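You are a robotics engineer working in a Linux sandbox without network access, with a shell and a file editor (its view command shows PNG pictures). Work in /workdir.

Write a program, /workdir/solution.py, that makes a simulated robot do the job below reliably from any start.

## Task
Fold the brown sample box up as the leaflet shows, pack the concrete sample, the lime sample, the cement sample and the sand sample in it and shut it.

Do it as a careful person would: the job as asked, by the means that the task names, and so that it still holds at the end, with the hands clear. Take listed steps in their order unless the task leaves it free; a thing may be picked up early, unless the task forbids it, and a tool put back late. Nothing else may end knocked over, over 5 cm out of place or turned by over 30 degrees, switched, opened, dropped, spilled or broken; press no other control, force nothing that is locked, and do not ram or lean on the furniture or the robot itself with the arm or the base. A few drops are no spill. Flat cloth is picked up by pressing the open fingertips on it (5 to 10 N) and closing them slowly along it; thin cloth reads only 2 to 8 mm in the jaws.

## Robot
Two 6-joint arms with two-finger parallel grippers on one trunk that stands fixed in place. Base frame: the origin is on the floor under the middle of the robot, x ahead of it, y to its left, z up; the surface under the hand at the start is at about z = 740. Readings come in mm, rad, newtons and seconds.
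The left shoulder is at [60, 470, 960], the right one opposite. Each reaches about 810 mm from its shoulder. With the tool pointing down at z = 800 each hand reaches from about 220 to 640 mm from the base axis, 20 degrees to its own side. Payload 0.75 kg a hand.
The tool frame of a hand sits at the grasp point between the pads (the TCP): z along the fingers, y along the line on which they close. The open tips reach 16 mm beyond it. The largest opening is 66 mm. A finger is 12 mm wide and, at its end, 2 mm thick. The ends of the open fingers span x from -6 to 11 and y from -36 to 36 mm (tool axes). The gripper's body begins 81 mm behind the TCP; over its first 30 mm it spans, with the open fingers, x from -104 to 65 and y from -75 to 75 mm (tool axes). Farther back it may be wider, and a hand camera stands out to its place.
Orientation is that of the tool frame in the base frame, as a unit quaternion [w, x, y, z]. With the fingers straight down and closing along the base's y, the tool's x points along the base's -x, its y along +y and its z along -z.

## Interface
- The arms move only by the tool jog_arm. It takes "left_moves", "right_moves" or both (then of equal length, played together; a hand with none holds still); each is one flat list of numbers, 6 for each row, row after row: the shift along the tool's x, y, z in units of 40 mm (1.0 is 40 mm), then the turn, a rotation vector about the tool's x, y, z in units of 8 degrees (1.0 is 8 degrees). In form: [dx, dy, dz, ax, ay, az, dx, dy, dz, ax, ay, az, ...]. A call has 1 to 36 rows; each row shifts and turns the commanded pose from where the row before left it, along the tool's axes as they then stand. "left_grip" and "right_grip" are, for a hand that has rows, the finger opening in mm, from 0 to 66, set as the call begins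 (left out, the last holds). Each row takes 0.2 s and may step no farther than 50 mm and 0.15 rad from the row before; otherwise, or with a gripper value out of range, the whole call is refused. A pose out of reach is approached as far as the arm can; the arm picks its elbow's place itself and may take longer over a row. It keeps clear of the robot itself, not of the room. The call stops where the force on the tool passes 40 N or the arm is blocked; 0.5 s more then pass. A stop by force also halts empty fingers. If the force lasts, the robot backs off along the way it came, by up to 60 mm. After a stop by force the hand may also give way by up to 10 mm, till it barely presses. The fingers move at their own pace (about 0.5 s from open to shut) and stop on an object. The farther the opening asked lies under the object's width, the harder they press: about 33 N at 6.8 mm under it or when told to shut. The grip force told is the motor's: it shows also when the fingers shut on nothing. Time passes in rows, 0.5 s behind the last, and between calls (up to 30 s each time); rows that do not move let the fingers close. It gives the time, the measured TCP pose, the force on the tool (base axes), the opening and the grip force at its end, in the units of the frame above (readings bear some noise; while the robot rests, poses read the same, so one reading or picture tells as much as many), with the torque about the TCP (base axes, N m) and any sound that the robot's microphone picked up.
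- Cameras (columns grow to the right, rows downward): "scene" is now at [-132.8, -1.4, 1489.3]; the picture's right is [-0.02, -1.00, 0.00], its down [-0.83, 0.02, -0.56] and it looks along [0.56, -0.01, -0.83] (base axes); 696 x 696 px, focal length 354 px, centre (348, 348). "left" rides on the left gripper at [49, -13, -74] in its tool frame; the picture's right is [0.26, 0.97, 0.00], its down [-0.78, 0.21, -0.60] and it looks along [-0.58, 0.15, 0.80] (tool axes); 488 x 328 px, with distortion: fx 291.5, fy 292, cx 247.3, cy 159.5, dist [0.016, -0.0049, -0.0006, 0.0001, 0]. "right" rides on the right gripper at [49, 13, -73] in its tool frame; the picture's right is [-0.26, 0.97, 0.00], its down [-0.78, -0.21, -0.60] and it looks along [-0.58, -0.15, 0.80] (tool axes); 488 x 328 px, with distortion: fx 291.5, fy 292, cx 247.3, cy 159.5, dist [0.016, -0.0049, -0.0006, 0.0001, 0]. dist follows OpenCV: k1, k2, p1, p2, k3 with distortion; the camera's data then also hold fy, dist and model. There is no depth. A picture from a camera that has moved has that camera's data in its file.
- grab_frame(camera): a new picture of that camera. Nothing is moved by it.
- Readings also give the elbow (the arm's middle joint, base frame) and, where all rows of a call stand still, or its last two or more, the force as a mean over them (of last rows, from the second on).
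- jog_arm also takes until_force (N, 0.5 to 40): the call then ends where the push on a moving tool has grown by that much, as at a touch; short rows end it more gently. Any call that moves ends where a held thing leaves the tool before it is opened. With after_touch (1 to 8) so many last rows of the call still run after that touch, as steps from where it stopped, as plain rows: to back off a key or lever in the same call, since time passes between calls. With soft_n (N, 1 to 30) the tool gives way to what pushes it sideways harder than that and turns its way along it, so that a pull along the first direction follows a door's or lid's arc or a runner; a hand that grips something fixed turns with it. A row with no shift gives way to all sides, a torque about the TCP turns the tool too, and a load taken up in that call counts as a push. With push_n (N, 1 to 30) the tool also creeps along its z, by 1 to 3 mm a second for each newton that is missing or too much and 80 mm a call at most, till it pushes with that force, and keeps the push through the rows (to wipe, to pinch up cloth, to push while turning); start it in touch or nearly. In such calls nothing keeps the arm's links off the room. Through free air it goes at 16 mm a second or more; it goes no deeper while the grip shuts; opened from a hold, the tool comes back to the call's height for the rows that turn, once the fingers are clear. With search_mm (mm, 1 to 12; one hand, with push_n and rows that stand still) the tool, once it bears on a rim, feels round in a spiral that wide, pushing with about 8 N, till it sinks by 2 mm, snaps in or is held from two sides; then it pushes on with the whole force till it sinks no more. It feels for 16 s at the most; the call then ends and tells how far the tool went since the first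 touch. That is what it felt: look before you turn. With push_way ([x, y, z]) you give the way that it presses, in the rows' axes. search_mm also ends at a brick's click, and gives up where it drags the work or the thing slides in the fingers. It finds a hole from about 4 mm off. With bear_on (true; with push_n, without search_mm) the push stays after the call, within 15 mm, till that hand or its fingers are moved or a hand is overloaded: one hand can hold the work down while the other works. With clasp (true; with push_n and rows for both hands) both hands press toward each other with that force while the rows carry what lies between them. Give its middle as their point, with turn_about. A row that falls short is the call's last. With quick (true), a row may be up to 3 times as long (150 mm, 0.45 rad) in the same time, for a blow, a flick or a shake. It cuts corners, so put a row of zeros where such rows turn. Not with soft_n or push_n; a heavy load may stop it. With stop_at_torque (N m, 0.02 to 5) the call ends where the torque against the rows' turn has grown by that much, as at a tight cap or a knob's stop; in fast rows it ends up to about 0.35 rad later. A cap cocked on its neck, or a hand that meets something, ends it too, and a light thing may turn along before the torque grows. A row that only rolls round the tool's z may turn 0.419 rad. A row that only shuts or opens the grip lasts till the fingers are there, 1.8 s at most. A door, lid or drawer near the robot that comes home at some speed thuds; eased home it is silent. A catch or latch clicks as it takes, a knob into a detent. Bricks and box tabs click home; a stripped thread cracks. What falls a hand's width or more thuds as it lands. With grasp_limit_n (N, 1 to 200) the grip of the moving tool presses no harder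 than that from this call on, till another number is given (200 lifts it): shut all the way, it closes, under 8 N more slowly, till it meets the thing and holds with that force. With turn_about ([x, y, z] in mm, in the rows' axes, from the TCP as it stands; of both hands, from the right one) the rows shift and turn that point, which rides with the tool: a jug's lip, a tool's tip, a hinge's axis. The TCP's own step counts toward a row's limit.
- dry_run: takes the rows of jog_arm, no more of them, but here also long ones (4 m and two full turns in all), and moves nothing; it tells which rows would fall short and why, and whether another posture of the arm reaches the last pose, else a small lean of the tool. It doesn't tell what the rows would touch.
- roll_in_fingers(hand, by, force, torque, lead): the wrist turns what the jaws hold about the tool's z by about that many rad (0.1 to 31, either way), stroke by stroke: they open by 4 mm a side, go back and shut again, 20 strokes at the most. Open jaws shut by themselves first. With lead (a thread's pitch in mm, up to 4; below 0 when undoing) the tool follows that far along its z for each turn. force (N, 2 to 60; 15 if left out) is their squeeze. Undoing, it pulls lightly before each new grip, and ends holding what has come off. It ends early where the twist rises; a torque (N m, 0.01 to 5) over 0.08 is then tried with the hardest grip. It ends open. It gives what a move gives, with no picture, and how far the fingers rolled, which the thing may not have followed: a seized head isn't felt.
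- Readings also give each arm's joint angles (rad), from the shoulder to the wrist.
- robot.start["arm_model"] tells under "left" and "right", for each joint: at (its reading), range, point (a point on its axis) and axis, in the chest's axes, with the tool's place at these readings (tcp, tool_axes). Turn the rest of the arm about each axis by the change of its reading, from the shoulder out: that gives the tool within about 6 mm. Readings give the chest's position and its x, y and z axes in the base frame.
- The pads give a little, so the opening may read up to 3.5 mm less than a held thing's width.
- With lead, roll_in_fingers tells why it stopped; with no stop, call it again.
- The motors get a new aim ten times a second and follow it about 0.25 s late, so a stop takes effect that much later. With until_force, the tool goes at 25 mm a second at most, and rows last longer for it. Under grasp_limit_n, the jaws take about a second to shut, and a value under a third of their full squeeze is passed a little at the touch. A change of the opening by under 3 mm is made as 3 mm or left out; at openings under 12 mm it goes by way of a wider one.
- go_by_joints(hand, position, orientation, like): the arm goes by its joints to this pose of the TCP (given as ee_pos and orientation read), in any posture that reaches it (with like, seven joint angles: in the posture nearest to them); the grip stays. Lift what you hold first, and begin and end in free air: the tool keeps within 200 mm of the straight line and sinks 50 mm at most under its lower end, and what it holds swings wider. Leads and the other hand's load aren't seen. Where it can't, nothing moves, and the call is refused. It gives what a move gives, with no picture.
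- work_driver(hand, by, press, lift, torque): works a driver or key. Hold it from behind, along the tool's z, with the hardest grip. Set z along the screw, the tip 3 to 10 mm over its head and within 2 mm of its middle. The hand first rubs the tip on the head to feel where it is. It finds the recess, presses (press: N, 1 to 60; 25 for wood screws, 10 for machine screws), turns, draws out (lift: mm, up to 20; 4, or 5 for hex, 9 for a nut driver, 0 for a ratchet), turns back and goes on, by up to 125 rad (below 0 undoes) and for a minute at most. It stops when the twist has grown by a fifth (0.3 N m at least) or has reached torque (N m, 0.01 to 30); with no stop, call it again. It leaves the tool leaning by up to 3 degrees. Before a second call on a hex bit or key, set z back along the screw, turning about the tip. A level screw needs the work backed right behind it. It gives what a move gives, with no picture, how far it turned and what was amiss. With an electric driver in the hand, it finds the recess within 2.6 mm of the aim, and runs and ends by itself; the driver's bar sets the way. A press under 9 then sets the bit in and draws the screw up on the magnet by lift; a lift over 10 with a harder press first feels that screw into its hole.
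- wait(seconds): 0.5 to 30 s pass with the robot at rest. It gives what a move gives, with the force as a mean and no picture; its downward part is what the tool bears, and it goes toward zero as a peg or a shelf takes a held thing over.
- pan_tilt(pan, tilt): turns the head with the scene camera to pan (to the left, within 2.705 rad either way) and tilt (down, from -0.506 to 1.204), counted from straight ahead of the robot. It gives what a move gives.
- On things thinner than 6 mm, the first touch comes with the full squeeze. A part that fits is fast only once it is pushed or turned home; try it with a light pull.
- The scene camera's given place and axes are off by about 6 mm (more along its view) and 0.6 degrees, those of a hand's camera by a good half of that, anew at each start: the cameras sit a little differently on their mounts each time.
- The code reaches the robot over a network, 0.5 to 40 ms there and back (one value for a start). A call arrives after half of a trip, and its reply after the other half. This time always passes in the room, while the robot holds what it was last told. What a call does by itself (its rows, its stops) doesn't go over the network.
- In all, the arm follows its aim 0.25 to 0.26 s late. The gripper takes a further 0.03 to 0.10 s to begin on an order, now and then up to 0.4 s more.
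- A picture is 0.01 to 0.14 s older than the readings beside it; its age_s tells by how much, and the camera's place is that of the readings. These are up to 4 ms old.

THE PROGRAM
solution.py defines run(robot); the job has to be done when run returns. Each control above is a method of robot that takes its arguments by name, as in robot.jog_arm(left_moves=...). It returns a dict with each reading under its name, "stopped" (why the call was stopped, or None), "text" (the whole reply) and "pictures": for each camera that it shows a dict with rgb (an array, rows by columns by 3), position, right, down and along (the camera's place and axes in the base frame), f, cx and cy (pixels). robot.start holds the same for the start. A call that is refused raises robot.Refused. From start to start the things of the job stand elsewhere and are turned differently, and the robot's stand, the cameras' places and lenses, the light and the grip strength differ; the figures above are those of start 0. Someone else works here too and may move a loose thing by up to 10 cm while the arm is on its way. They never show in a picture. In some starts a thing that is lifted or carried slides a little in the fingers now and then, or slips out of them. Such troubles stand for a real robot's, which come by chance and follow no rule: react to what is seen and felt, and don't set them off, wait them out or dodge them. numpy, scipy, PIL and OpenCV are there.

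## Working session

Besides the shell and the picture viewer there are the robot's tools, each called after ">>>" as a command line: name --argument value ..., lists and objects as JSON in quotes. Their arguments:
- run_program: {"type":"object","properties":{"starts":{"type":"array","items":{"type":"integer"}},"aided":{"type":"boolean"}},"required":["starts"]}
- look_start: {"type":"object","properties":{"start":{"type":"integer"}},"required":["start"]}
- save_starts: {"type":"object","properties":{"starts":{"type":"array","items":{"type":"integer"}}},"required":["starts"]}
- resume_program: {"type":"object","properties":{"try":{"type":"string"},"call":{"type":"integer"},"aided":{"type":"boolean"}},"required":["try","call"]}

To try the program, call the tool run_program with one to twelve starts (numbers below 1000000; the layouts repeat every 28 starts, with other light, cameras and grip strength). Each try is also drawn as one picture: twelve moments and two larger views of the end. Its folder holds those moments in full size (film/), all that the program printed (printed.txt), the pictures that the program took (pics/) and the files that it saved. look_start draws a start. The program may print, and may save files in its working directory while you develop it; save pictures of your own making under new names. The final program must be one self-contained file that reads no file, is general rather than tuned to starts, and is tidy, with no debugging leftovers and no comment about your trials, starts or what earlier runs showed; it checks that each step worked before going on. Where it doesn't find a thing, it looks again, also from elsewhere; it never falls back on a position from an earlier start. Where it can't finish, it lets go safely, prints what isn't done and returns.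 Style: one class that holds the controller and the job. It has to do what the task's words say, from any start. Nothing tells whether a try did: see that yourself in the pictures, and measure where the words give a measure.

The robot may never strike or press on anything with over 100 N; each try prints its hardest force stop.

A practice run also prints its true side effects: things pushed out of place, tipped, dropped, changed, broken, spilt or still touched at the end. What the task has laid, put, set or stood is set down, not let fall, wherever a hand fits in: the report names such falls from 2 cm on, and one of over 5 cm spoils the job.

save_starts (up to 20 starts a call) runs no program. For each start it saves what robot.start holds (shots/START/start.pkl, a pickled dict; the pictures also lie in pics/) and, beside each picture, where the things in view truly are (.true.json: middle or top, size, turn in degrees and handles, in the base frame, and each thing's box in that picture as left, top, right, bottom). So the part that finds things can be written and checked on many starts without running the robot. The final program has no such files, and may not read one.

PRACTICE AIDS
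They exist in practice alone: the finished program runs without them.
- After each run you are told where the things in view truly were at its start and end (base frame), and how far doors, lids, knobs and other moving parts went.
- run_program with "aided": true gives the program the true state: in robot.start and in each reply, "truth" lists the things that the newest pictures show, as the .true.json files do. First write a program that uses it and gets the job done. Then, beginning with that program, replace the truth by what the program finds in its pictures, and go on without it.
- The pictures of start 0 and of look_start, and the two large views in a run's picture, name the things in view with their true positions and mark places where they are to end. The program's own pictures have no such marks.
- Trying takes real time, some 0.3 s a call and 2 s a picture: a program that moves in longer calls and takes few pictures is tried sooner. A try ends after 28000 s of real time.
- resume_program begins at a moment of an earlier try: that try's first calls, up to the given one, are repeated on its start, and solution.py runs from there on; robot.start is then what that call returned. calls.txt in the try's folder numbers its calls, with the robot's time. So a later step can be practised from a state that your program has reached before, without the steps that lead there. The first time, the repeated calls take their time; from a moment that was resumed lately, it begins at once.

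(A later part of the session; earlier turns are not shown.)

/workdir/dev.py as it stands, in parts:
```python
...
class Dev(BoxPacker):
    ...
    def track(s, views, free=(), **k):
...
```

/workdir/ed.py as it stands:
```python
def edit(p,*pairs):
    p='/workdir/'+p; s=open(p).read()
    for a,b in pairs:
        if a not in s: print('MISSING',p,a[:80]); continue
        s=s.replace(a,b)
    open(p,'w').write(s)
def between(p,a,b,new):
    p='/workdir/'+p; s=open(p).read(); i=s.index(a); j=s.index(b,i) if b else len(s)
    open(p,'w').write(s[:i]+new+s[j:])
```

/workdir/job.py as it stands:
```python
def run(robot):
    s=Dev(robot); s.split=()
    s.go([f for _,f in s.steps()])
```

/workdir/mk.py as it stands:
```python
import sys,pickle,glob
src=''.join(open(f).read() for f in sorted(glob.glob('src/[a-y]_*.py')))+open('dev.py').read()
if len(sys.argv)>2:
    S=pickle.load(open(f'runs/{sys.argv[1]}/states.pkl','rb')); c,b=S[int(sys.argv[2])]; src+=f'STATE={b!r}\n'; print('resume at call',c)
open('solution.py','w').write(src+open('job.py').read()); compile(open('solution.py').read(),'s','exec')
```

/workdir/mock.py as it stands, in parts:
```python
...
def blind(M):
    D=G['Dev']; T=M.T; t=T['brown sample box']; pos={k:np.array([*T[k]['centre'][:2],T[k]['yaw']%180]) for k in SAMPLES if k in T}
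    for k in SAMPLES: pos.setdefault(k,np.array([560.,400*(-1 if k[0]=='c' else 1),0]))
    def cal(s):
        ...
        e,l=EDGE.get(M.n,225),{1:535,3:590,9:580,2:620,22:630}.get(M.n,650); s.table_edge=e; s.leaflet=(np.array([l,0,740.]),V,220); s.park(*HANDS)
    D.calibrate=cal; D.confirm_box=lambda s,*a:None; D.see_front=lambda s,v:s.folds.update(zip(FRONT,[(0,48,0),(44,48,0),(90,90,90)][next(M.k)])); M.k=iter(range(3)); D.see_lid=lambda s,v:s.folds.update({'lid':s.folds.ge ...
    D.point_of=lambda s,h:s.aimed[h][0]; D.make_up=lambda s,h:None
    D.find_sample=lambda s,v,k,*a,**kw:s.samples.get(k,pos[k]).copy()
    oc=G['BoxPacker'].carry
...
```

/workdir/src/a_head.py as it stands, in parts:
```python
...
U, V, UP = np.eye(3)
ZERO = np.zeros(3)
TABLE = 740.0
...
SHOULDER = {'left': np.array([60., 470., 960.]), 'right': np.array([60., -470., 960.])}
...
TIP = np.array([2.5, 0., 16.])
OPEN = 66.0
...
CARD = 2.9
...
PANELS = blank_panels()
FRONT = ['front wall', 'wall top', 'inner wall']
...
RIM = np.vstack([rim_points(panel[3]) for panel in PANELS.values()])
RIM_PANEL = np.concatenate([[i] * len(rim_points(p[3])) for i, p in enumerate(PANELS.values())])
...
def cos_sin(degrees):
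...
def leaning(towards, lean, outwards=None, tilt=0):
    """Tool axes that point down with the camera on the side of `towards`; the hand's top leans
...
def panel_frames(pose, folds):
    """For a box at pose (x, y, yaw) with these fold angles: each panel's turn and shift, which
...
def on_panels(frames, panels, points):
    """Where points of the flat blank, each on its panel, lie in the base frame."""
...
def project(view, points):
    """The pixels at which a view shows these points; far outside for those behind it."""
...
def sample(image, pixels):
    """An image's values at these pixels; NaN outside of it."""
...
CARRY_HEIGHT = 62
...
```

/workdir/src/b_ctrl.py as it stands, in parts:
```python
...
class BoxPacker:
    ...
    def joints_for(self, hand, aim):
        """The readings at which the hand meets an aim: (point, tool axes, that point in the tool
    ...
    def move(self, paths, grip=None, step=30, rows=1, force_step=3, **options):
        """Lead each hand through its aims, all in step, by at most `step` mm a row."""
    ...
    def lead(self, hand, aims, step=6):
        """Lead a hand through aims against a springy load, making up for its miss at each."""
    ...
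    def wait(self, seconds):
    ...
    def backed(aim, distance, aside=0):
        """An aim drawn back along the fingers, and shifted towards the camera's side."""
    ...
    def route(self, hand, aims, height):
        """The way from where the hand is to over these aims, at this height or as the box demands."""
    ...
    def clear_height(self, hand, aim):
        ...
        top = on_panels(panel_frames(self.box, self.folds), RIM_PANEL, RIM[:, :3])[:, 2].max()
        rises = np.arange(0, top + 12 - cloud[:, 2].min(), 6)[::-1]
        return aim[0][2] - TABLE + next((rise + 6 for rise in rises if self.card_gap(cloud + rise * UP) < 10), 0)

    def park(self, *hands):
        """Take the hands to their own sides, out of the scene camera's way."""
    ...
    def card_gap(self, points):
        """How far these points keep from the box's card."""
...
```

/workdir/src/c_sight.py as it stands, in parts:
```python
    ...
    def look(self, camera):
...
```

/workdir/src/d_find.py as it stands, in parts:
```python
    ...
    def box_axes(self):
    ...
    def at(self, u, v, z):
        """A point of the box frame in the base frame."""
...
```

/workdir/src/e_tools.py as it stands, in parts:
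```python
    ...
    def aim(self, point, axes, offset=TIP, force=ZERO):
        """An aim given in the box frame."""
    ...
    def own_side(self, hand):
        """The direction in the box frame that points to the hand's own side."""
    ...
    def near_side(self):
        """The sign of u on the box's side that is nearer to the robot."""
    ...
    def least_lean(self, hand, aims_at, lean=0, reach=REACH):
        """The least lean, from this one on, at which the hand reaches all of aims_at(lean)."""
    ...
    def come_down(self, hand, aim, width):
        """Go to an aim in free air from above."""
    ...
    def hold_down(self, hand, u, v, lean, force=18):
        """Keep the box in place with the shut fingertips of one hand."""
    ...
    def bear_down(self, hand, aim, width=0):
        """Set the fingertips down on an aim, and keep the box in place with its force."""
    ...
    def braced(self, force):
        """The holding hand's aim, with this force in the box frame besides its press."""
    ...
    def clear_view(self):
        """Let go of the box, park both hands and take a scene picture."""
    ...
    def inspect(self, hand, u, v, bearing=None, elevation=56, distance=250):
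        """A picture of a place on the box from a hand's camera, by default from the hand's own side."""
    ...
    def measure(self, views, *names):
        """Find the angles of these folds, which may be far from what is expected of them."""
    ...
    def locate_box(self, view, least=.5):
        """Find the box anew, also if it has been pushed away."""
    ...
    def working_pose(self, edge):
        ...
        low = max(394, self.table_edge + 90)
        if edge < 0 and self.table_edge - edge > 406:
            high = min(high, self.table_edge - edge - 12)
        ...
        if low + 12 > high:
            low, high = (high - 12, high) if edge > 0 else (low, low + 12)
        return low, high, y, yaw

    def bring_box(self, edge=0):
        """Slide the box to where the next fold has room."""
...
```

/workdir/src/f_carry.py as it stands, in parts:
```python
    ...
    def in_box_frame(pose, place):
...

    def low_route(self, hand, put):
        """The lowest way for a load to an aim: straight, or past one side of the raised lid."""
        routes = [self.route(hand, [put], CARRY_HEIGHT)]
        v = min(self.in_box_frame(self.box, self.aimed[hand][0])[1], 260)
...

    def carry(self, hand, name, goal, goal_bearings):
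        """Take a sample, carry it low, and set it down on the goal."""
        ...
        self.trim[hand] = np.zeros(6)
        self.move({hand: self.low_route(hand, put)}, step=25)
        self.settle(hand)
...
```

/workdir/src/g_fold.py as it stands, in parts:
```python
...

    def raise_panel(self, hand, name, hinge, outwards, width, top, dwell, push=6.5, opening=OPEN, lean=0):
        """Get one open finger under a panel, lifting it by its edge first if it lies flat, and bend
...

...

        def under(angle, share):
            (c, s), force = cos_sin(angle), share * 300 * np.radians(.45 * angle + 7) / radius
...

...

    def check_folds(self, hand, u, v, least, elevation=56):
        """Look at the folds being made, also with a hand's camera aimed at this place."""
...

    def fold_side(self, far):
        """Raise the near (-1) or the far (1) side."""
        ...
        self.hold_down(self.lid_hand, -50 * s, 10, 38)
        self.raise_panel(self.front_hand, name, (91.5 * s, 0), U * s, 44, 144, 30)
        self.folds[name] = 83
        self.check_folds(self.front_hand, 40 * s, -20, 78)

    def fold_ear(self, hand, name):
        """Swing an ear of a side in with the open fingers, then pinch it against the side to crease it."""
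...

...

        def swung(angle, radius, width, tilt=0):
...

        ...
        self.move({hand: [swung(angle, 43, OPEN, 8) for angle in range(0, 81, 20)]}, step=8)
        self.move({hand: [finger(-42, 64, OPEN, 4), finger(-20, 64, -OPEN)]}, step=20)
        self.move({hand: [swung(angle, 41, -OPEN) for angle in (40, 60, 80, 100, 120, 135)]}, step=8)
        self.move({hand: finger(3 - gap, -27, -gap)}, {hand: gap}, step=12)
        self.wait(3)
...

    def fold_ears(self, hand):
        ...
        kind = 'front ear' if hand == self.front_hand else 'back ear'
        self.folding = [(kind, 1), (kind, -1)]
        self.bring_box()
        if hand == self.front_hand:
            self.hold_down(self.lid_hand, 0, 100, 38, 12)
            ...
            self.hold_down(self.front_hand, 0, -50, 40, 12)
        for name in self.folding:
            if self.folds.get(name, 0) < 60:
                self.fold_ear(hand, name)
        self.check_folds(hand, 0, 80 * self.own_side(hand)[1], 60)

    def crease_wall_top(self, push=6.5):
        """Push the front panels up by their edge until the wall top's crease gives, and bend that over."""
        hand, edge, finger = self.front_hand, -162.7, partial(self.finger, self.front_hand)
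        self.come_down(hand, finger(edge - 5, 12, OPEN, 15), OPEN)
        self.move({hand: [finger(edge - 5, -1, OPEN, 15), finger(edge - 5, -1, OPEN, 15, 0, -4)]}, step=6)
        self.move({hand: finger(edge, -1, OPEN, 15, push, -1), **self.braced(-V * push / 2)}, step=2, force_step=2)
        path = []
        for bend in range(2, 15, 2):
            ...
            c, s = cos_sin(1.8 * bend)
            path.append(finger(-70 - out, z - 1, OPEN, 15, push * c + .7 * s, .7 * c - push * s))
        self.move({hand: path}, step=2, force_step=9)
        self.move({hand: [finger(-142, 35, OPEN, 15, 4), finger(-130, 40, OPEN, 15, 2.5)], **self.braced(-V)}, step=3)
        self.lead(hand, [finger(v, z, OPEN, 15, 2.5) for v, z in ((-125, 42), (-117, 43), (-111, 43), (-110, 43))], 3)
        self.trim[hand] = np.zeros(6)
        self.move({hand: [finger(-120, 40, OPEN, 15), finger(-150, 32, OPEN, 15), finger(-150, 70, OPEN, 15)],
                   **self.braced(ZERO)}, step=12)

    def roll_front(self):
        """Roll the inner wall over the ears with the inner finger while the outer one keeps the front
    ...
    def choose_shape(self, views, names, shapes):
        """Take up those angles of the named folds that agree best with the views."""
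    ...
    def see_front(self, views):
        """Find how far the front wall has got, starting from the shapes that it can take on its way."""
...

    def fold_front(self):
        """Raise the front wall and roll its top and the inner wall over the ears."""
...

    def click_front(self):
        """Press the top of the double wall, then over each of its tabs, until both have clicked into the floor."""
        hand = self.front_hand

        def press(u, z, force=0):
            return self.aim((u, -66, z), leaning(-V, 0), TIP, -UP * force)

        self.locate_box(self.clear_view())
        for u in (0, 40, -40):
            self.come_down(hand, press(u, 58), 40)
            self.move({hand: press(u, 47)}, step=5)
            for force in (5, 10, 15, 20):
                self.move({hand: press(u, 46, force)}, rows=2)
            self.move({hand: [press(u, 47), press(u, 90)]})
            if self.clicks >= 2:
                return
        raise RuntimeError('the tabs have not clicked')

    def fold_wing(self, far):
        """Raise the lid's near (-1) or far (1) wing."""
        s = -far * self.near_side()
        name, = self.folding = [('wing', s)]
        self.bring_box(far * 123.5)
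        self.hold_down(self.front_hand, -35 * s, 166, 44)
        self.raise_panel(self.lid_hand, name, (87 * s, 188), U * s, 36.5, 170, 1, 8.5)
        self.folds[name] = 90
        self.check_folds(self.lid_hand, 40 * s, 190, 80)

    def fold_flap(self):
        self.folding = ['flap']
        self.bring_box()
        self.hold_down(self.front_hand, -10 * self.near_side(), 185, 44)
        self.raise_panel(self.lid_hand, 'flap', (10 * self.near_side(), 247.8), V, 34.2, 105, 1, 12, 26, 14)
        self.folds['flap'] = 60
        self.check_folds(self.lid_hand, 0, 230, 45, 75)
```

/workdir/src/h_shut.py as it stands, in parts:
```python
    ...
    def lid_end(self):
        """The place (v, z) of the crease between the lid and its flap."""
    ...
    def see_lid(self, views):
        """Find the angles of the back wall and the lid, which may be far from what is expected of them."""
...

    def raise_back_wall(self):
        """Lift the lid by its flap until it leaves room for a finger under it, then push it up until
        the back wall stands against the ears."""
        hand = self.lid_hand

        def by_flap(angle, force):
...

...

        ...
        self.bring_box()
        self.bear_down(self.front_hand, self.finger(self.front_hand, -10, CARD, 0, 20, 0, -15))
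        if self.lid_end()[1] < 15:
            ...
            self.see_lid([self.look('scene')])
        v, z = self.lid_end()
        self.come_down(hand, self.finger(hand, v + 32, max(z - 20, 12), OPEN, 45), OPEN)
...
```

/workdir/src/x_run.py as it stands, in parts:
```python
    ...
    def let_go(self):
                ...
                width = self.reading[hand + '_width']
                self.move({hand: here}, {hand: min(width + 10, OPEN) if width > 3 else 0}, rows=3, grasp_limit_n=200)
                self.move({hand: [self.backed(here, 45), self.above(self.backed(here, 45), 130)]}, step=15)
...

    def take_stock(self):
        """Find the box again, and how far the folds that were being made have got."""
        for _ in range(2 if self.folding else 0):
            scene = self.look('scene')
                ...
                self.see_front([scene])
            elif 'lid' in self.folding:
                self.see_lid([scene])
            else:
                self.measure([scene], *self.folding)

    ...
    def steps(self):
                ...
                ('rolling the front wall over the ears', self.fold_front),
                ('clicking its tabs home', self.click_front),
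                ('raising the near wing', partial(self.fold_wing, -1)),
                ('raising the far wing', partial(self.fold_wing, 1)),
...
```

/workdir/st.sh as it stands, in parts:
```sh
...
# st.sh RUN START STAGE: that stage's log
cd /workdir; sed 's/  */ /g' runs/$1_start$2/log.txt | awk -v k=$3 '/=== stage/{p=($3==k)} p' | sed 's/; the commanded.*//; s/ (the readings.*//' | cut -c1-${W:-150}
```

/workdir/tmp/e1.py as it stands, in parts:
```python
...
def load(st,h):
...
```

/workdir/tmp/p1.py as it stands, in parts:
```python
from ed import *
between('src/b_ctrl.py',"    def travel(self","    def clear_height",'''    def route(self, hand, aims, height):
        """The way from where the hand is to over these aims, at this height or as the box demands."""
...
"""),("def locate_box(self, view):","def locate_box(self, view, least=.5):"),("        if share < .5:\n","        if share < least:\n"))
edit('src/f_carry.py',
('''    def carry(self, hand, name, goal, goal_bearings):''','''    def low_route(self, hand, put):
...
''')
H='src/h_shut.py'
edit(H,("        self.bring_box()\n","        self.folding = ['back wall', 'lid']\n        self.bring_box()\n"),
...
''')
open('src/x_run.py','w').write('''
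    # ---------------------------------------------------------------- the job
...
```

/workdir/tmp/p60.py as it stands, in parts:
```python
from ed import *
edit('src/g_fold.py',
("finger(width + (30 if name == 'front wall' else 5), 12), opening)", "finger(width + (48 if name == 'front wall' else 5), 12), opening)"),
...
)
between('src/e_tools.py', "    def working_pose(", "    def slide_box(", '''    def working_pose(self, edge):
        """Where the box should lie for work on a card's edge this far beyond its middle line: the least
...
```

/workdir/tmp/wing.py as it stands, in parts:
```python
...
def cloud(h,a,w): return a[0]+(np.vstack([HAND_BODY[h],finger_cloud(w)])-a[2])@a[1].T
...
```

```bash
cd /workdir; cat > tmp/p61.py <<'E'
from ed import *
between('src/g_fold.py','    def raise_panel(','    def check_folds(','''    def panel_finger(self, hand, name):
        """Gives the maker of aims for an open finger outside a panel: so far out from the panel's
        hinge and so high, pulling inwards and lifting with these forces."""
        _, hinge, way, _ = PANELS[name]
        outwards = np.array([*way, 0.])
        hinge = np.array([hinge[0], 180 if name[0] == 'wing' else hinge[1], 0.])
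        towards = np.cross(UP, outwards)
        towards *= np.sign(towards @ self.box_axes().T @ (SHOULDER[hand] - self.at(*hinge)))

        def finger(lean, tilt, out, z, pull=0., lift=0., more_tilt=0.):
            axes = leaning(towards, lean, outwards, tilt + more_tilt)
            offset = (2.5 + min(5.5, .55 * lean), OPEN / 2 * np.sign(axes[:, 1] @ outwards), 16)
            return self.aim(hinge + outwards * out + UP * z, axes, offset, UP * lift - outwards * pull)

        for tilt in (12, 9, 6, 3):
            lean = self.least_lean(hand, lambda lean: [finger(lean, tilt, out, 0) for out in (54, -30)])
            if self.joints_for(hand, finger(lean, tilt, 62, 0)) is not None:
                break
        return partial(finger, lean, tilt)

    @staticmethod
    def crease_load(angle, lever):
        """The force that it takes to bend a crease to this angle."""
        return 300 * np.radians(.45 * angle + 7) / lever

    def swing_edge(self, hand, name, width, last, push):
        """Press a finger against a panel's edge, and take that along by friction up to an angle."""
        finger, outwards = self.panel_finger(hand, name), np.array([*PANELS[name][2], 0.])
        rest = np.clip(self.folds.get(name, 0), 0, last)
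        overlap = min(width * cos_sin(rest)[1], 13)
        push *= np.interp(overlap, (2, 9), (1, .45))

        def on_edge(angle, share=1.):
            (c, s), load = cos_sin(angle), share * .8 * self.crease_load(angle, width)
            return finger(c * width - overlap / 5, s * width - overlap - 1, c * push + s * load, c * load - s * push)

        out, z = width * cos_sin(rest)[0] + 6, width * cos_sin(rest)[1] - overlap - 1
        self.come_down(hand, finger(out + (44 if name == 'front wall' else 0), z + 13), OPEN)
        self.move({hand: [finger(out, z), finger(out, z, 0, -3 if overlap < 5 else 0)]}, step=6)
        self.move({hand: on_edge(rest, 0), **self.braced(outwards * max(push - 3.5, 2))}, step=2, force_step=2)
        self.move({hand: [on_edge(angle) for angle in np.arange(rest + 5, last + 1, 5)] or on_edge(last)}, step=3.5)
        return finger, on_edge

    def raise_panel(self, hand, name, width, top, dwell, push=6.5):
        """Lift a panel by its edge until it stays high enough for a finger to get under it, then bend it
        over to `top` degrees for `dwell` seconds, so that it springs back to the angle wanted."""
        radius = width - 13

        def under(angle, share=.5):
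            (c, s), load = cos_sin(angle), share * self.crease_load(angle, radius)
            return finger(radius * c + 2 * s, radius * s - 2 * c + 1.5, load * s, load * c,
                          np.interp(angle, (60, 140), (0, 12)))

        for more in (0, 1, 2, 3, 4):
            if self.folds.get(name, 0) >= 14:
                break
            finger, on_edge = self.swing_edge(hand, name, width, 45, push + more)
            self.lead(hand, [on_edge(48), on_edge(50)])
            self.trim[hand] = np.zeros(6)
            self.move({hand: finger(width + 8, width * .45), **self.braced(ZERO)}, step=6)
            self.folds[name] = 15
            if name == 'front wall':
                self.move({hand: finger(width + 40, width * .45)})
            self.measure([self.inspect(hand, *self.in_box_frame(self.box, finger(-30, 0)[0]))], name)
        if self.folds[name] < 10:
            raise RuntimeError('the finger slips off the edge of the card')
        finger, _ = self.swing_edge(hand, name, width, 65, push)
        last = min(top, 150)
        self.lead(hand, [under(angle) for angle in [*range(75, last - 5, 15), last, last, last]])
        if top > last:
            self.move({hand: finger(-radius, 5, 0, -8, 12)}, step=4)
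        self.wait(dwell)
        self.trim[hand] = np.zeros(6)
        self.move({hand: [under(angle, 0) for angle in np.arange(top - 15, 59, -15)]
                   + [finger(width * .7 + 8, radius), finger(width * .7 + 8, 90)], **self.braced(ZERO)}, step=12)

''')
between('src/g_fold.py','    def check_folds(','    def fold_side(','''    def check_fold(self, hand, u, v, least):
        """Look at the fold being made, also with a hand's camera aimed at this place."""
        name, = self.folding
        self.locate_box(scene := self.clear_view())
        self.measure([scene, self.inspect(hand, u, v)], name)
        if self.folds[name] < least:
            raise RuntimeError('the card has sprung back too far')

''')
edit('src/g_fold.py',
("self.raise_panel(self.front_hand, name, (91.5 * s, 0), U * s, 44, 144, 30)","self.raise_panel(self.front_hand, name, 44, 144, 30)"),
("self.check_folds(self.front_hand, 40 * s, -20, 78)","self.check_fold(self.front_hand, 40 * s, -20, 78)"),
("""        self.move({hand: [finger(-42, 64, OPEN, 4), finger(-20, 64, -OPEN)]}, step=20)
        self.move({hand: [swung(angle, 41, -OPEN) for angle in (40, 60, 80, 100, 120, 135)]}, step=8)
""","""        self.move({hand: [finger(-42, 64, 46, 4), finger(-4, 64, -46)]}, {hand: 46}, step=20)
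        self.move({hand: [swung(angle, 41, -46) for angle in (18, 35, 50)]}, step=8)
        self.move({hand: [swung(angle, 41, -OPEN) for angle in (65, 80, 100, 120, 135)]}, {hand: OPEN}, step=8)
"""),
("""        self.folding = [(kind, 1), (kind, -1)]
        self.bring_box()
""","""        ears, self.folding = [(kind, 1), (kind, -1)], []
        self.bring_box()
"""),
("""        for name in self.folding:
            if self.folds.get(name, 0) < 60:
                self.fold_ear(hand, name)
        self.check_folds(hand, 0, 80 * self.own_side(hand)[1], 60)
""","""        for name in ears:
            if self.folds.get(name, 0) < 60:
                self.fold_ear(hand, name)
        self.locate_box(self.clear_view())
        self.track([view := self.inspect(hand, 0, 130 * self.own_side(hand)[1])], [('side', 1), ('side', -1)])
        self.folds.update({name: self.ear_angle(view, name) for name in ears})
        if min(self.folds[name] for name in ears) < 60:
            raise RuntimeError('an ear has sprung back')

    def ear_angle(self, view, name):
        \"\"\"An ear stands in front of other card, so it is told by the dark cut edge along its top.\"\"\"
        dark = cv2.morphologyEx(view['rgb'][..., 1], cv2.MORPH_BLACKHAT, np.ones((7, 7)))
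        dark = cv2.GaussianBlur(np.minimum(dark, .2), (0, 0), 1.5)
        top = (RIM_PANEL == list(PANELS).index(name)) & (abs(RIM[:, 0]) > 124)

        def darkness(angle):
            points = on_panels(panel_frames(self.box, {**self.folds, name: angle}), RIM_PANEL[top], RIM[top, :3])
            return np.nan_to_num(sample(dark, project(view, points))).mean()

        return max(range(0, 121, 4), key=darkness)
"""),
("""        hand, edge, finger = self.front_hand, -162.7, partial(self.finger, self.front_hand)
        self.come_down(hand, finger(edge - 5, 12, OPEN, 15), OPEN)
        self.move({hand: [finger(edge - 5, -1, OPEN, 15), finger(edge - 5, -1, OPEN, 15, 0, -4)]}, step=6)
        self.move({hand: finger(edge, -1, OPEN, 15, push, -1), **self.braced(-V * push / 2)}, step=2, force_step=2)
""","""        hand, edge = self.front_hand, -162.7
        overlap = np.clip(.7 * sum(self.folds.get(name, 0) for name in FRONT) - 4, 0, 7)

        def finger(v, z, *forces):
            return self.finger(hand, v, max(z - overlap, -1), OPEN, 15, *forces)

        self.come_down(hand, finger(edge - 5, 12 + overlap), OPEN)
        self.move({hand: [finger(edge - 5, -1), finger(edge - 5, -1, 0, -4)]}, step=6)
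        self.move({hand: finger(edge, -1, push, -1), **self.braced(-V * push / 2)}, step=2, force_step=2)
"""),
("finger(-70 - out, z - 1, OPEN, 15, push","finger(-70 - out, z - 1, push"),
("[finger(-142, 35, OPEN, 15, 4), finger(-130, 40, OPEN, 15, 2.5)]","[finger(-142, 35, 4), finger(-130, 40, 2.5)]"),
("finger(v, z, OPEN, 15, 2.5) for","finger(v, z, 2.5) for"),
("""[finger(-120, 40, OPEN, 15), finger(-150, 32, OPEN, 15), finger(-150, 70, OPEN, 15)],
                   **self.braced(ZERO)}""","[finger(-120, 40), finger(-150, 32), finger(-150, 80)], **self.braced(ZERO)}"),
)
between('src/g_fold.py','    def fold_front(',None,'''    def click_front(self):
        """Press the top of the double wall, then over each of its tabs, until both have clicked into the floor."""
        hand = self.front_hand

        def press(u, z, force=0):
            return self.aim((u, -66, z), leaning(-V, 12), TIP, -UP * force)

        for u in (0, 40, -40):
            self.come_down(hand, press(u, 58), 40)
            self.move({hand: press(u, 47)}, step=5)
            for force in (5, 10, 15, 20):
                self.move({hand: press(u, 46, force)}, rows=2)
            self.move({hand: [press(u, 47), press(u, 90)]})
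            if self.clicks >= 2:
                return

    def fold_front(self):
        """Raise the front wall, roll its top and the inner wall over the ears, and click the tabs home."""
        self.folding = FRONT
        self.bring_box()
        self.hold_down(self.lid_hand, 0, 55, 44)
        for more in (0, -1.5, 1.5):
            if self.folds.get('wall top', 0) < 33 and self.folds.get('front wall', 0) < 25:
                self.crease_wall_top(6.5 + more)
                self.see_front([self.look('scene')])
        if self.folds['wall top'] < 25:
            raise RuntimeError('the finger slips off the edge of the card')
        if self.folds['front wall'] < 35:
            self.raise_panel(self.front_hand, 'front wall', 45, 78, 1)
            self.see_front([self.look('scene')])
            if self.folds['front wall'] < 25:
                raise RuntimeError('the front wall has not come up')
        if self.folds['inner wall'] != 90:
            self.roll_front()
            self.folds.update(dict.fromkeys(FRONT, 90))
        self.click_front()
        self.see_front([self.clear_view(), self.inspect(self.front_hand, 0, -100)])
        if self.folds['inner wall'] != 90 or self.clicks < 2:
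            raise RuntimeError('the tabs of the inner wall are not home')

    def fold_wing(self, far):
        """Raise the lid's near (-1) or far (1) wing."""
        s = -far * self.near_side()
        name, = self.folding = [('wing', s)]
        self.bring_box(far * 123.5)
        self.hold_down(self.front_hand, -35 * s, 170, 44)
        self.raise_panel(self.lid_hand, name, 36.5, 170, 1, 8.5)
        self.folds[name] = 90
        self.check_fold(self.lid_hand, 40 * s, 190, 80)

    def hold_floor(self):
        self.bear_down(self.front_hand, self.finger(self.front_hand, -10, CARD, 0, 20, 0, -15))

    def see_flap(self):
        """Find the flap's angle, and those of the creases that it hangs on."""
        views = [self.inspect(self.lid_hand, 0, 230), self.look('scene')]
        self.choose_shape(views, self.folding, np.array([*np.ndindex(4, 3, 5)]) * (8, 8, 20))
        self.track(views, self.folding)

    def lift_lid(self, push):
        """Lift the whole lid by the flap's edge, so that it stays a little off the table."""
        def on_edge(angle, push, lift):
            c, s = cos_sin(angle)
            return self.finger(hand, 71.7 + c * (210.3 - angle / 12), s * 210 - 1, OPEN, 15, c * push + s * lift, c * lift - s * push)

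        hand = self.lid_hand
        self.come_down(hand, self.finger(hand, 288, 12, OPEN, 15), OPEN)
        self.move({hand: [self.finger(hand, 288, -1, OPEN, 15, 0, lift) for lift in (0, -3)]}, step=6)
        self.move({hand: on_edge(0, push, -2), **self.braced(V * push / 2)}, step=2, force_step=2)
        self.move({hand: [on_edge(angle, push, 1) for angle in (1.5, 3, 5, 8, 12, 16, 20, 25, 30, 35)]}, step=7)
        self.move({hand: [on_edge(24, push, 0), on_edge(14, push / 2, 0), self.finger(hand, 295, 50, OPEN, 15)],
                   **self.braced(ZERO)}, step=12)

    def bend_flap(self):
        """Pinch the flap by its faces, and turn it over about its crease."""
        hand, (v, z) = self.lid_hand, self.lid_end()
        slope = self.folds['back wall'] + self.folds['lid']
        first = min(90 - slope - self.folds['flap'], 52)

        def pinch(tilt, v=v, z=max(z, 22)):
            return self.backed(self.finger(hand, v, z, 0, tilt), 9)

        self.come_down(hand, self.backed(pinch(first), 50), OPEN)
        self.move({hand: pinch(first)}, step=10)
        self.move({hand: pinch(first)}, {hand: 0}, rows=5)
        self.move({hand: [pinch(tilt, 246, 14) for tilt in np.linspace(first - 10, -20, 6)]}, step=8)
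        self.lead(hand, [pinch(-25, 246, 14)] * 2)
        self.wait(10)
        self.trim[hand] = np.zeros(6)
        self.move({hand: pinch(32 - slope)}, step=8)
        self.move({hand: [self.aimed[hand], self.backed(self.aimed[hand], 55)]}, {hand: 30}, step=12, rows=2)

    def fold_flap(self):
        """The flap is too stiff to be lifted by its edge alone: lift the lid, and take it from there."""
        self.folding = ['back wall', 'lid', 'flap']
        self.bring_box()
        self.hold_floor()
        for push in (4, 5, 6, 7):
            if self.lid_end()[1] < 12 and self.folds.get('flap', 0) < 15:
                self.lift_lid(push)
                self.see_flap()
        if self.folds['flap'] < 45:
            self.bend_flap()
            self.see_flap()
        if self.folds['flap'] < 45:
            raise RuntimeError('the flap has not come up')
''')
between('src/h_shut.py','    def raise_back_wall(','        def under(','''    def raise_back_wall(self):
        """Get a finger under the lid and push it up, until the back wall stands against the ears."""
        hand = self.lid_hand

''')
between('src/h_shut.py',"        self.bear_down(self.front_hand, self.finger(self.front_hand, -10","        v, z = self.lid_end()","        self.hold_floor()\n")
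edit('src/x_run.py',
("""                ('clicking its tabs home', self.click_front),
""",""),
("""        for _ in range(2 if self.folding else 0):""","""        for _ in range(2 if self.leaflet else 0):"""),
("""            elif 'lid' in self.folding:
                self.see_lid([scene])
            else:""","""            elif 'flap' in self.folding:
                self.see_flap()
                self.park(self.lid_hand)
            elif 'lid' in self.folding:
                self.see_lid([scene])
            else:"""),
("""                self.move({hand: here}, {hand: min(""","""                self.move({hand: self.backed(here, 5)}, {hand: min("""))
edit('src/e_tools.py',
("""        if edge < 0 and self.table_edge""","""        if edge > 0:
            high = min(high, max(low + 12, 414))
        elif edge < 0 and self.table_edge"""))
edit('src/b_ctrl.py',
("""        rises = np.arange(0, top + 12 - cloud[:, 2].min(), 6)[::-1]
        return aim[0][2] - TABLE + next((rise + 6 for rise in rises if self.card_gap(cloud + rise * UP) < 10), 0)
""","""        margin = 24 if top > TABLE + 100 else 12
        rises = np.arange(0, top + margin - cloud[:, 2].min(), 6)[::-1]
        return aim[0][2] - TABLE + next((rise + 8 for rise in rises if self.card_gap(cloud + rise * UP) < margin), 0)
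"""))
between('src/f_carry.py','    def low_route(','    def carry(','')
edit('src/f_carry.py',("self.low_route(hand, put)","self.route(hand, [put], CARRY_HEIGHT)"))
E
PYTHONPATH=. python3 tmp/p61.py; python3 mk.py; sed -i 's/D.see_lid=/D.see_flap=lambda s:s.folds.update({"back wall":12,"lid":2,"flap":55*("flap" in s.folds)}); D.ear_angle=lambda s,*a:88; D.see_lid=/; s/next(M.k)\])); M.k=iter(range(3))/next(M.k)])); M.k=iter(range(3))/' mock.py; N=1 python3 mock.py 0 1 3 5 13 21
```

```text
0 t=993 {'1travel q4': '0.93/1.6', '11bear_down q4': '0.87/1.6', '11tuck_flap q4': '0.99/1.7', '11settle q4': '0.97/1.6', '11travel q4': '1.24/-1.7'} === stage 12 after call 535
1 t=1046 {'1carry room': 0, '1travel q4': '0.92/-1.6', '3fold_ear room': 5, '4come_down room': 5, '4fold_ear room': 0, '10carry room': 0, '11bear_down q4': '0.87/-1.6', '11tuck_flap q4': '1.00/-1.6', '11settle q4': '0.97/-1.6', '11travel q4': '1.22/1.9'} === stage 12 after call 553
3 t=1003 {'1travel q4': '0.92/-1.6', '11bear_down q4': '0.87/-1.6', '11tuck_flap q4': '0.98/-1.7', '11travel q4': '1.23/1.8'} === stage 12 after call 535
5 t=1057 {'11tuck_flap q4': '0.99/1.6', '11settle q4': '0.98/1.6', '11travel q4': '1.24/-1.7'} === stage 12 after call 571
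13 t=931 {'6settle hands': 6, '6swing_edge hands': 4, '6raise_panel hands': 8, '6lead hands': 9, '6travel hands': 9, '11settle q4': '0.98/-1.6', '11tuck_flap q4': '0.99/-1.6', '11travel q4': '1.22/1.9'} === stage 12 after call 479
21 t=975 {'11tuck_flap q4': '0.98/1.7', '11travel q4': '1.23/-1.8'} === stage 12 after call 517
```

```bash
cd /workdir; cat > tmp/p62.py <<'E'
from ed import *
edit('src/e_tools.py',("""            low, high = (high - 12, high) if edge > 0 else (low, low + 12)
        return low, high, y, yaw""","""            low = high - 12 if edge > 0 else low if edge < 0 else max(high - 12, 376)
        return low, max(high, low + 12), y, yaw"""))
edit('src/g_fold.py',("-35 * s, 170, 44","-35 * s, 166, 44"),("180 if name[0]","183 if name[0]"))
E
PYTHONPATH=. python3 tmp/p62.py; python3 mk.py; N=1 python3 mock.py 1 13 9 10 15 | sed "s/'[0-9a-z_]* q4': '[-0-9./]*',\? \?//g"; for s in 0 1 3 5 10 21 23; do python3 mk.py 055_start$s 7; done
```

```text
1 t=1060 {'1carry room': 0, '10carry room': 0, } === stage 12 after call 561
13 t=931 {'6swing_edge hands': 9, } === stage 12 after call 479
9 t=1075 {} === stage 12 after call 572
10 t=1011 {'6swing_edge hands': 9, } === stage 12 after call 534
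15 t=1010 {'6swing_edge hands': 9, } === stage 12 after call 534
resume at call 424
resume at call 425
resume at call 359
resume at call 405
resume at call 370
resume at call 478
resume at call 404
```

```bash
cd /workdir; cat > mk.py <<'E'
import sys,pickle,glob
src=''.join(open(f).read() for f in sorted(glob.glob('src/[a-y]_*.py')))+open('dev.py').read()
if len(sys.argv)>2:
    S=pickle.load(open(f'runs/{sys.argv[1]}/states.pkl','rb')); c,b=S[int(sys.argv[2])]
    if len(sys.argv)>3: d=pickle.loads(b); d['stage']=int(sys.argv[3]); b=pickle.dumps(d)
    src+=f'STATE={b!r}\n'; print('resume at call',c)
open('solution.py','w').write(src+open('job.py').read()); compile(open('solution.py').read(),'s','exec')
E
python3 mk.py 055_start1 7 6; ls runs | tail -3
```

```text
resume at call 425
055_start23
055_start3
055_start5
```

>>> resume_program --try "055_start1" --call 425 --aided true

```text
start 1: the program ran to its end; ended at 1182 s after 310 calls; force stops 2, the hardest at 45 N; side effects: none; picture: runs/056_start1/film.png
truly, at the start (base frame, mm): brown sample box middle [339.0, 13.0, 741.0], turned -172.0 degrees; concrete sample middle [426.0, -399.0, 754.0], turned -64.0 degrees; brown sample box inside top [339.0, 11.0, 743.0], turned -172.0 degrees; lime sample middle [482.0, 200.0, 756.0], turned 79.0 degrees; cement sample middle [499.0, -310.0, 756.0], turned 121.0 degrees; sand sample middle [489.0, 318.0, 756.0], turned -123.0 degrees; brown sample box front wall middle [326.0, 105.0, 741.0], turned to -0.0 degrees (shut 90.0, open 0.0); brown sample box wall top middle [322.0, 130.0, 741.0], turned to -0.0 degrees (shut 90.0, open 0.0); brown sample box inner wall middle [319.0, 154.0, 741.0], turned to 0.0 degrees (shut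 90.0, open 0.0); brown sample box left front ear middle [437.0, 123.0, 741.0], turned to -0.0 degrees (shut 90.0, open 0.0); brown sample box right front ear middle [214.0, 92.0, 741.0], turned to -0.0 degrees (shut 90.0, open 0.0); brown sample box left side middle [451.0, 29.0, 741.0], turned to 0.0 degrees (shut 90.0, open 0.0); brown sample box right side middle [227.0, -3.0, 741.0], turned to 0.0 degrees (shut 90.0, open 0.0); brown sample box right back ear middle [240.0, -95.0, 741.0], turned to 0.0 degrees (shut 90.0, open 0.0); brown sample box right lid wing middle [262.0, -184.0, 741.0], turned to 0.0 degrees (shut 90.0, open 0.0); brown sample box back wall middle [352.0, -79.0, 741.0], turned to -0.0 degrees (shut 90.0, open 0.0)
truly, at the end (base frame, mm): brown sample box middle [403.0, 100.0, 741.0], turned -177.0 degrees; concrete sample middle [366.0, 71.0, 757.0], turned 1.0 degrees; brown sample box inside top [403.0, 99.0, 743.0], turned -177.0 degrees; lime sample middle [362.0, 119.0, 759.0], turned 53.0 degrees; cement sample middle [438.0, 73.0, 759.0], turned -144.0 degrees; sand sample middle [442.0, 122.0, 759.0], turned 164.0 degrees; brown sample box wall top middle [400.0, 169.0, 784.0], turned to 91.7 degrees (shut 90.0, open 0.0); brown sample box front wall middle [400.0, 172.0, 763.0], turned to 89.3 degrees (shut 90.0, open 0.0); brown sample box inner wall middle [400.0, 165.0, 763.0], turned to 87.3 degrees (shut 90.0, open 0.0)
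truly, parts that move: brown sample box front wall turns from 90 (shut) to 0 (open) degrees: -0 at the start, -0.4 to 91.1 on the way, 89.3 at the end; brown sample box wall top turns from 90 (shut) to 0 (open) degrees: -0 at the start, -0 to 98 on the way, 91.7 at the end; brown sample box inner wall turns from 90 (shut) to 0 (open) degrees: 0 at the start, 0 to 103 on the way, 87.3 at the end; brown sample box left front ear turns from 90 (shut) to 0 (open) degrees: -0 at the start, -24.4 to 149.6 on the way, 89.5 at the end; brown sample box right front ear turns from 90 (shut) to 0 (open) degrees: -0 at the start, -28.4 to 150.9 on the way, 89.5 at the end; brown sample box left side turns from 90 (shut) to 0 (open) degrees: 0 at the start, 0 to 144.7 on the way, 89.4 at the end; brown sample box right side turns from 90 (shut) to 0 (open) degrees: 0 at the start, 0 to 146.6 on the way, 89.5 at the end; brown sample box right back ear turns from 90 (shut) to 0 (open) degrees: 0 at the start, -28.3 to 159.4 on the way, 91.4 at the end
```

```bash
cd /workdir; sed 's/  */ /g' runs/056_start1/log.txt | grep -v "^track \['scene'\] [01]\.[0-9]* \[[^]]*\] *$" | grep -v "carry\|slide_box" | sed 's/; the commanded.*//; s/ (the readings.*//' | cut -c1-140
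```

```text
=== stage 6 after call 425
[710] bear_down l(-36,164,3)e(-1,-2,0)w0F(0,3,20) box(401,61,179.0,t0) 
[718] swing_edge r(131,186,0)e(2,3,1)F(3,5,14) 
[720] swing_edge r(121,187,0)e(-2,4,1)F(22,7,9) l(-34,163,2)e(1,-3,-1)w0F(-8,1,22) box(401,62,179.0,t0) 
[722] swing_edge r(112,189,20)e(-1,6,-5)F(19,4,1) box(399,61,-179.0,t0) W+=35 
[723] lead r(94,189,34)e(-17,6,8)F(9,1,6) W+=73 
[724] lead r(83,189,36)e(-28,6,9)F(2,2,25) W+=90 
[725] raise_panel r(71,188,49)e(0,0,0) l(-37,156,20)e(0,0,0)w0 box(403,62,-179.0,t0) W+=41 stopped in row 4 (right hand): the force on the t
TROUBLE raise_panel < fold_wing RuntimeError('stopped in row 4 (right hand): the force on the tool passed its limit at 45 N
[726] let_go l(-37,162,7)e(2,0,-3)w0 box(401,65,-179.0,t0) 
[728] let_go l(-29,136,125)e(3,0,-5)w0 box(401,66,-179.0,t0) 
[730] let_go r(57,191,49)e(-7,-2,8) 
[732] let_go r(69,193,137)e(-5,1,7) 
track ['scene'] 0.99 [ 403.9 65.9 -178.6] ('wing', 1)=43 
track ['scene'] 1.00 [ 403.7 65.9 -178.5] ('wing', 1)=43 
[747] bear_down l(-37,162,3)e(-2,-4,0)w0F(-5,8,20) box(400,67,-179.0,t0) 
[756] swing_edge r(120,184,10)e(0,1,-1) 
[757] swing_edge r(105,187,11)e(-7,4,0)F(6,5,2) l(-35,162,2)e(-1,-5,-1)w0F(-8,8,19) W+=51 
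[758] swing_edge r(91,191,16)e(-10,8,-3)F(6,0,-8) W+=78 
[759] lead r(89,187,22)e(-6,4,-2)F(0,-4,-9) W+=86 
[760] lead r(86,186,26)e(-3,3,1)F(-2,-6,-7) W+=92 
[761] lead r(80,185,27)e(-3,2,2)F(3,-2,0) W+=107 
[762] lead r(74,185,25)e(-3,2,2)F(3,0,4) W+=120 
[763] lead r(71,184,21)e(0,1,1)F(1,-1,6) W+=130 
[764] lead r(71,182,13)e(3,-1,-2)F(0,1,9) W+=144 
[765] lead r(71,182,14)e(3,-1,-1)F(4,1,5) 
[766] lead r(70,181,14)e(3,-2,-1)F(2,2,3) 
[767] raise_panel r(71,180,5)e(8,-3,0)F(2,8,13) W+=172 
[772] raise_panel r(124,187,81)e(3,4,-9) l(-36,161,2)e(-1,-6,-1)w0F(-2,4,21) box(400,68,-179.0,t0) W+=95 
[775] lift_off l(-34,158,25)e(2,-3,-3)w0 box(397,73,-179.0,t0) 
track ['scene', 'right'] 0.99 [ 401.4 73.2 -178.7] ('wing', 1)=105 
=== stage 7 after call 487
[802] lift_off l(7,-13,26)e(1,-2,-3)w0 r(8,194,28)e(2,2,-1)w0 
[816] bear_down l(34,165,3)e(-1,-1,0)w0F(-1,1,20) 
[825] swing_edge r(-129,187,-2)e(1,4,-1)F(-4,-4,11) 
[826] swing_edge r(-122,185,2)e(2,2,3)F(-28,-5,-4) l(34,166,3)e(-1,-1,0)w0F(10,-1,26) W-=6 
[829] swing_edge r(-105,185,30)e(8,2,5)F(-17,1,7) W-=64 
[830] lead r(-108,184,28)e(3,1,2)F(-8,7,10) W-=56 
[830] lead r(-110,184,26)e(1,1,-1)F(-13,3,9) W-=52 
[832] raise_panel r(-127,187,7)e(4,4,-10) l(34,165,2)e(-1,-2,-1)w0F(2,1,20) W-=22 
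track ['right'] 0.76 [ 355.2 61.8 -179.6] ('wing', -1)=19 
[850] swing_edge r(-127,183,-1)e(0,0,0) 
[851] swing_edge r(-114,179,-1)e(6,-4,0)F(-12,-5,0) l(35,164,2)e(-1,-1,-1)w0F(5,-2,25) W-=31 
[854] swing_edge r(-90,178,10)e(10,-5,-10)F(-19,-7,-10) box(353,62,179.0,t0) W-=79 
[854] lead r(-89,182,23)e(6,-1,-1)F(-6,-1,-8) box(354,61,179.0,t0) W-=87 
[855] lead r(-85,178,32)e(4,-5,7)F(3,6,-1) W-=96 
[856] lead r(-79,177,30)e(4,-6,5)F(1,5,4) W-=108 
[857] lead r(-72,177,23)e(5,-6,0)F(4,5,5) W-=126 
[858] lead r(-68,179,16)e(4,-4,-3)F(6,3,6) W-=142 
[859] lead r(-70,187,12)e(-3,4,-3)F(-3,-3,7) W-=147 
[860] lead r(-70,186,12)e(-2,3,-3)F(1,1,4) 
[860] lead r(-72,187,15)e(-4,4,0)F(2,1,0) W-=140 
[862] raise_panel r(-85,198,5)e(-22,15,0)F(-4,-3,4) W-=111 
[867] raise_panel r(-118,189,74)e(2,6,-16) l(38,165,3)e(3,0,0)w0F(4,-2,23) box(354,61,178.0,t0) W-=79 
[870] lift_off l(36,163,26)e(-2,-3,-2)w0 box(352,63,179.0,t0) 
track ['scene', 'right'] 0.99 [ 355.3 62.3 -181. ] ('wing', -1)=83 
=== stage 8 after call 547
[896] lift_off l(-9,-17,29)e(-1,1,0)w0 r(-10,196,28)e(-1,-1,-1)w0 
[909] bear_down l(-1,-10,3)e(-1,0,0)w0F(-1,3,16) 
[916] lift_lid r(-1,288,0)e(-1,0,1)F(3,3,6) 
[917] lift_lid r(0,282,0)e(0,0,1)F(5,12,7) l(0,-11,2)e(-1,-1,-1)w0F(1,-4,18) 
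[923] lift_lid r(-1,236,121)e(-1,-5,2)F(-3,4,-3) fl=3 lid=34 
[925] lift_lid r(-1,295,50)e(-1,0,0) l(-1,-12,3)e(-2,-1,0)w0F(0,2,19) box(384,68,179.0,t0) fl=1 lid=10 
track ['right', 'scene'] 1.00 [ 389. 67. -181.5] back wall=-1 lid=11 flap=1 
[938] bend_flap r(2,252,30)e(2,0,1) 
[940] bend_flap r(1,251,29)e(1,-1,1)w2 fl=26 
[943] bend_flap r(2,244,23)e(2,1,0)w2 fl=103 lid=6 
[943] lead r(1,243,22)e(1,1,0)w2 fl=108 
[944] lead r(1,244,21)e(1,1,-1)w2 
wait10 box(385,68,179.0,t0) 
[957] bend_flap r(3,249,26)e(3,0,-6)w2 box(384,68,178.0,t0) fl=61 lid=7 
[959] bend_flap r(3,272,75)e(3,3,-7)w30 
track ['right', 'scene'] 0.99 [ 388.7 67.5 -181.9] back wall=-1 lid=9 flap=60 
=== stage 9 after call 598
[966] lift_off l(-1,-11,28)e(-1,0,0)w0 
[979] bear_down l(1,-11,2)e(0,-1,-1)w0F(-2,4,20) 
[986] raise_back_wall r(-1,229,3)e(-1,0,0) 
[993] raise_back_wall r(4,78,152)e(4,-1,-1)F(5,7,0) lid=34 bw=63 
[995] lead r(2,57,152)e(2,0,-1)F(5,8,0) bw=71 
[996] lead r(0,35,150)e(0,0,1)F(7,9,-1) bw=79 
[997] lead r(0,22,146)e(0,-1,0)F(6,10,0) bw=84 
[998] lead r(-1,23,147)e(-1,0,1)F(6,10,-1) lid=33 
wait5 lid=32 bw=86 
[1008] raise_back_wall r(2,253,161)e(2,3,-7) box(384,69,178.0,t0) fl=58 bw=39 
[1010] lift_off l(1,-14,25)e(1,-2,-3)w0 
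track ['scene'] 0.88 [ 387.3 69.3 -181.9] back wall=38 lid=15 
=== stage 10 after call 624
travel lid=14 
=== stage 11 after call 709
[1153] bear_down l(2,-70,44)e(2,-2,-2)w38F(0,2,17) 
track ['scene'] 0.89 [ 387.3 68.9 -181.8] BE+=85 
[1168] lay_lid_over r(6,29,87)e(6,0,2)F(9,16,12) box(386,71,180.0,t0) lid=44 bw=91 BE+=94 
[1168] lead r(-4,75,40)e(-4,3,2)F(10,19,16) box(393,76,-178.0,t0) BE+=101 W-=78 
[1169] lead r(-9,75,46)e(-9,3,8)F(11,24,21) box(399,81,-176.0,t0) BE+=109 
[1170] lead r(-18,53,82)e(0,0,0) box(405,86,-174.0,t0) lid=43 BE+=112 stopped in row 1 (right hand): the force on the tool passed its limit 
TROUBLE lead < lay_lid_over < shut RuntimeError('stopped in row 1 (right hand): the force on the tool passed its limit at 40 N
[1171] let_go l(-7,-98,30)e(3,0,-3)w46 box(405,88,-175.0,t0) BE+=102 
[1173] let_go l(-8,-130,128)e(1,1,-2)w46 BE+=100 
[1175] let_go r(-16,50,69)e(0,2,-4) lid=39 BE+=96 
[1176] let_go r(-14,69,125)e(1,2,-5) box(403,100,-177.0,t0) lid=27 bw=73 BE+=91 
GAVE UP the box is not where it can be made out
```

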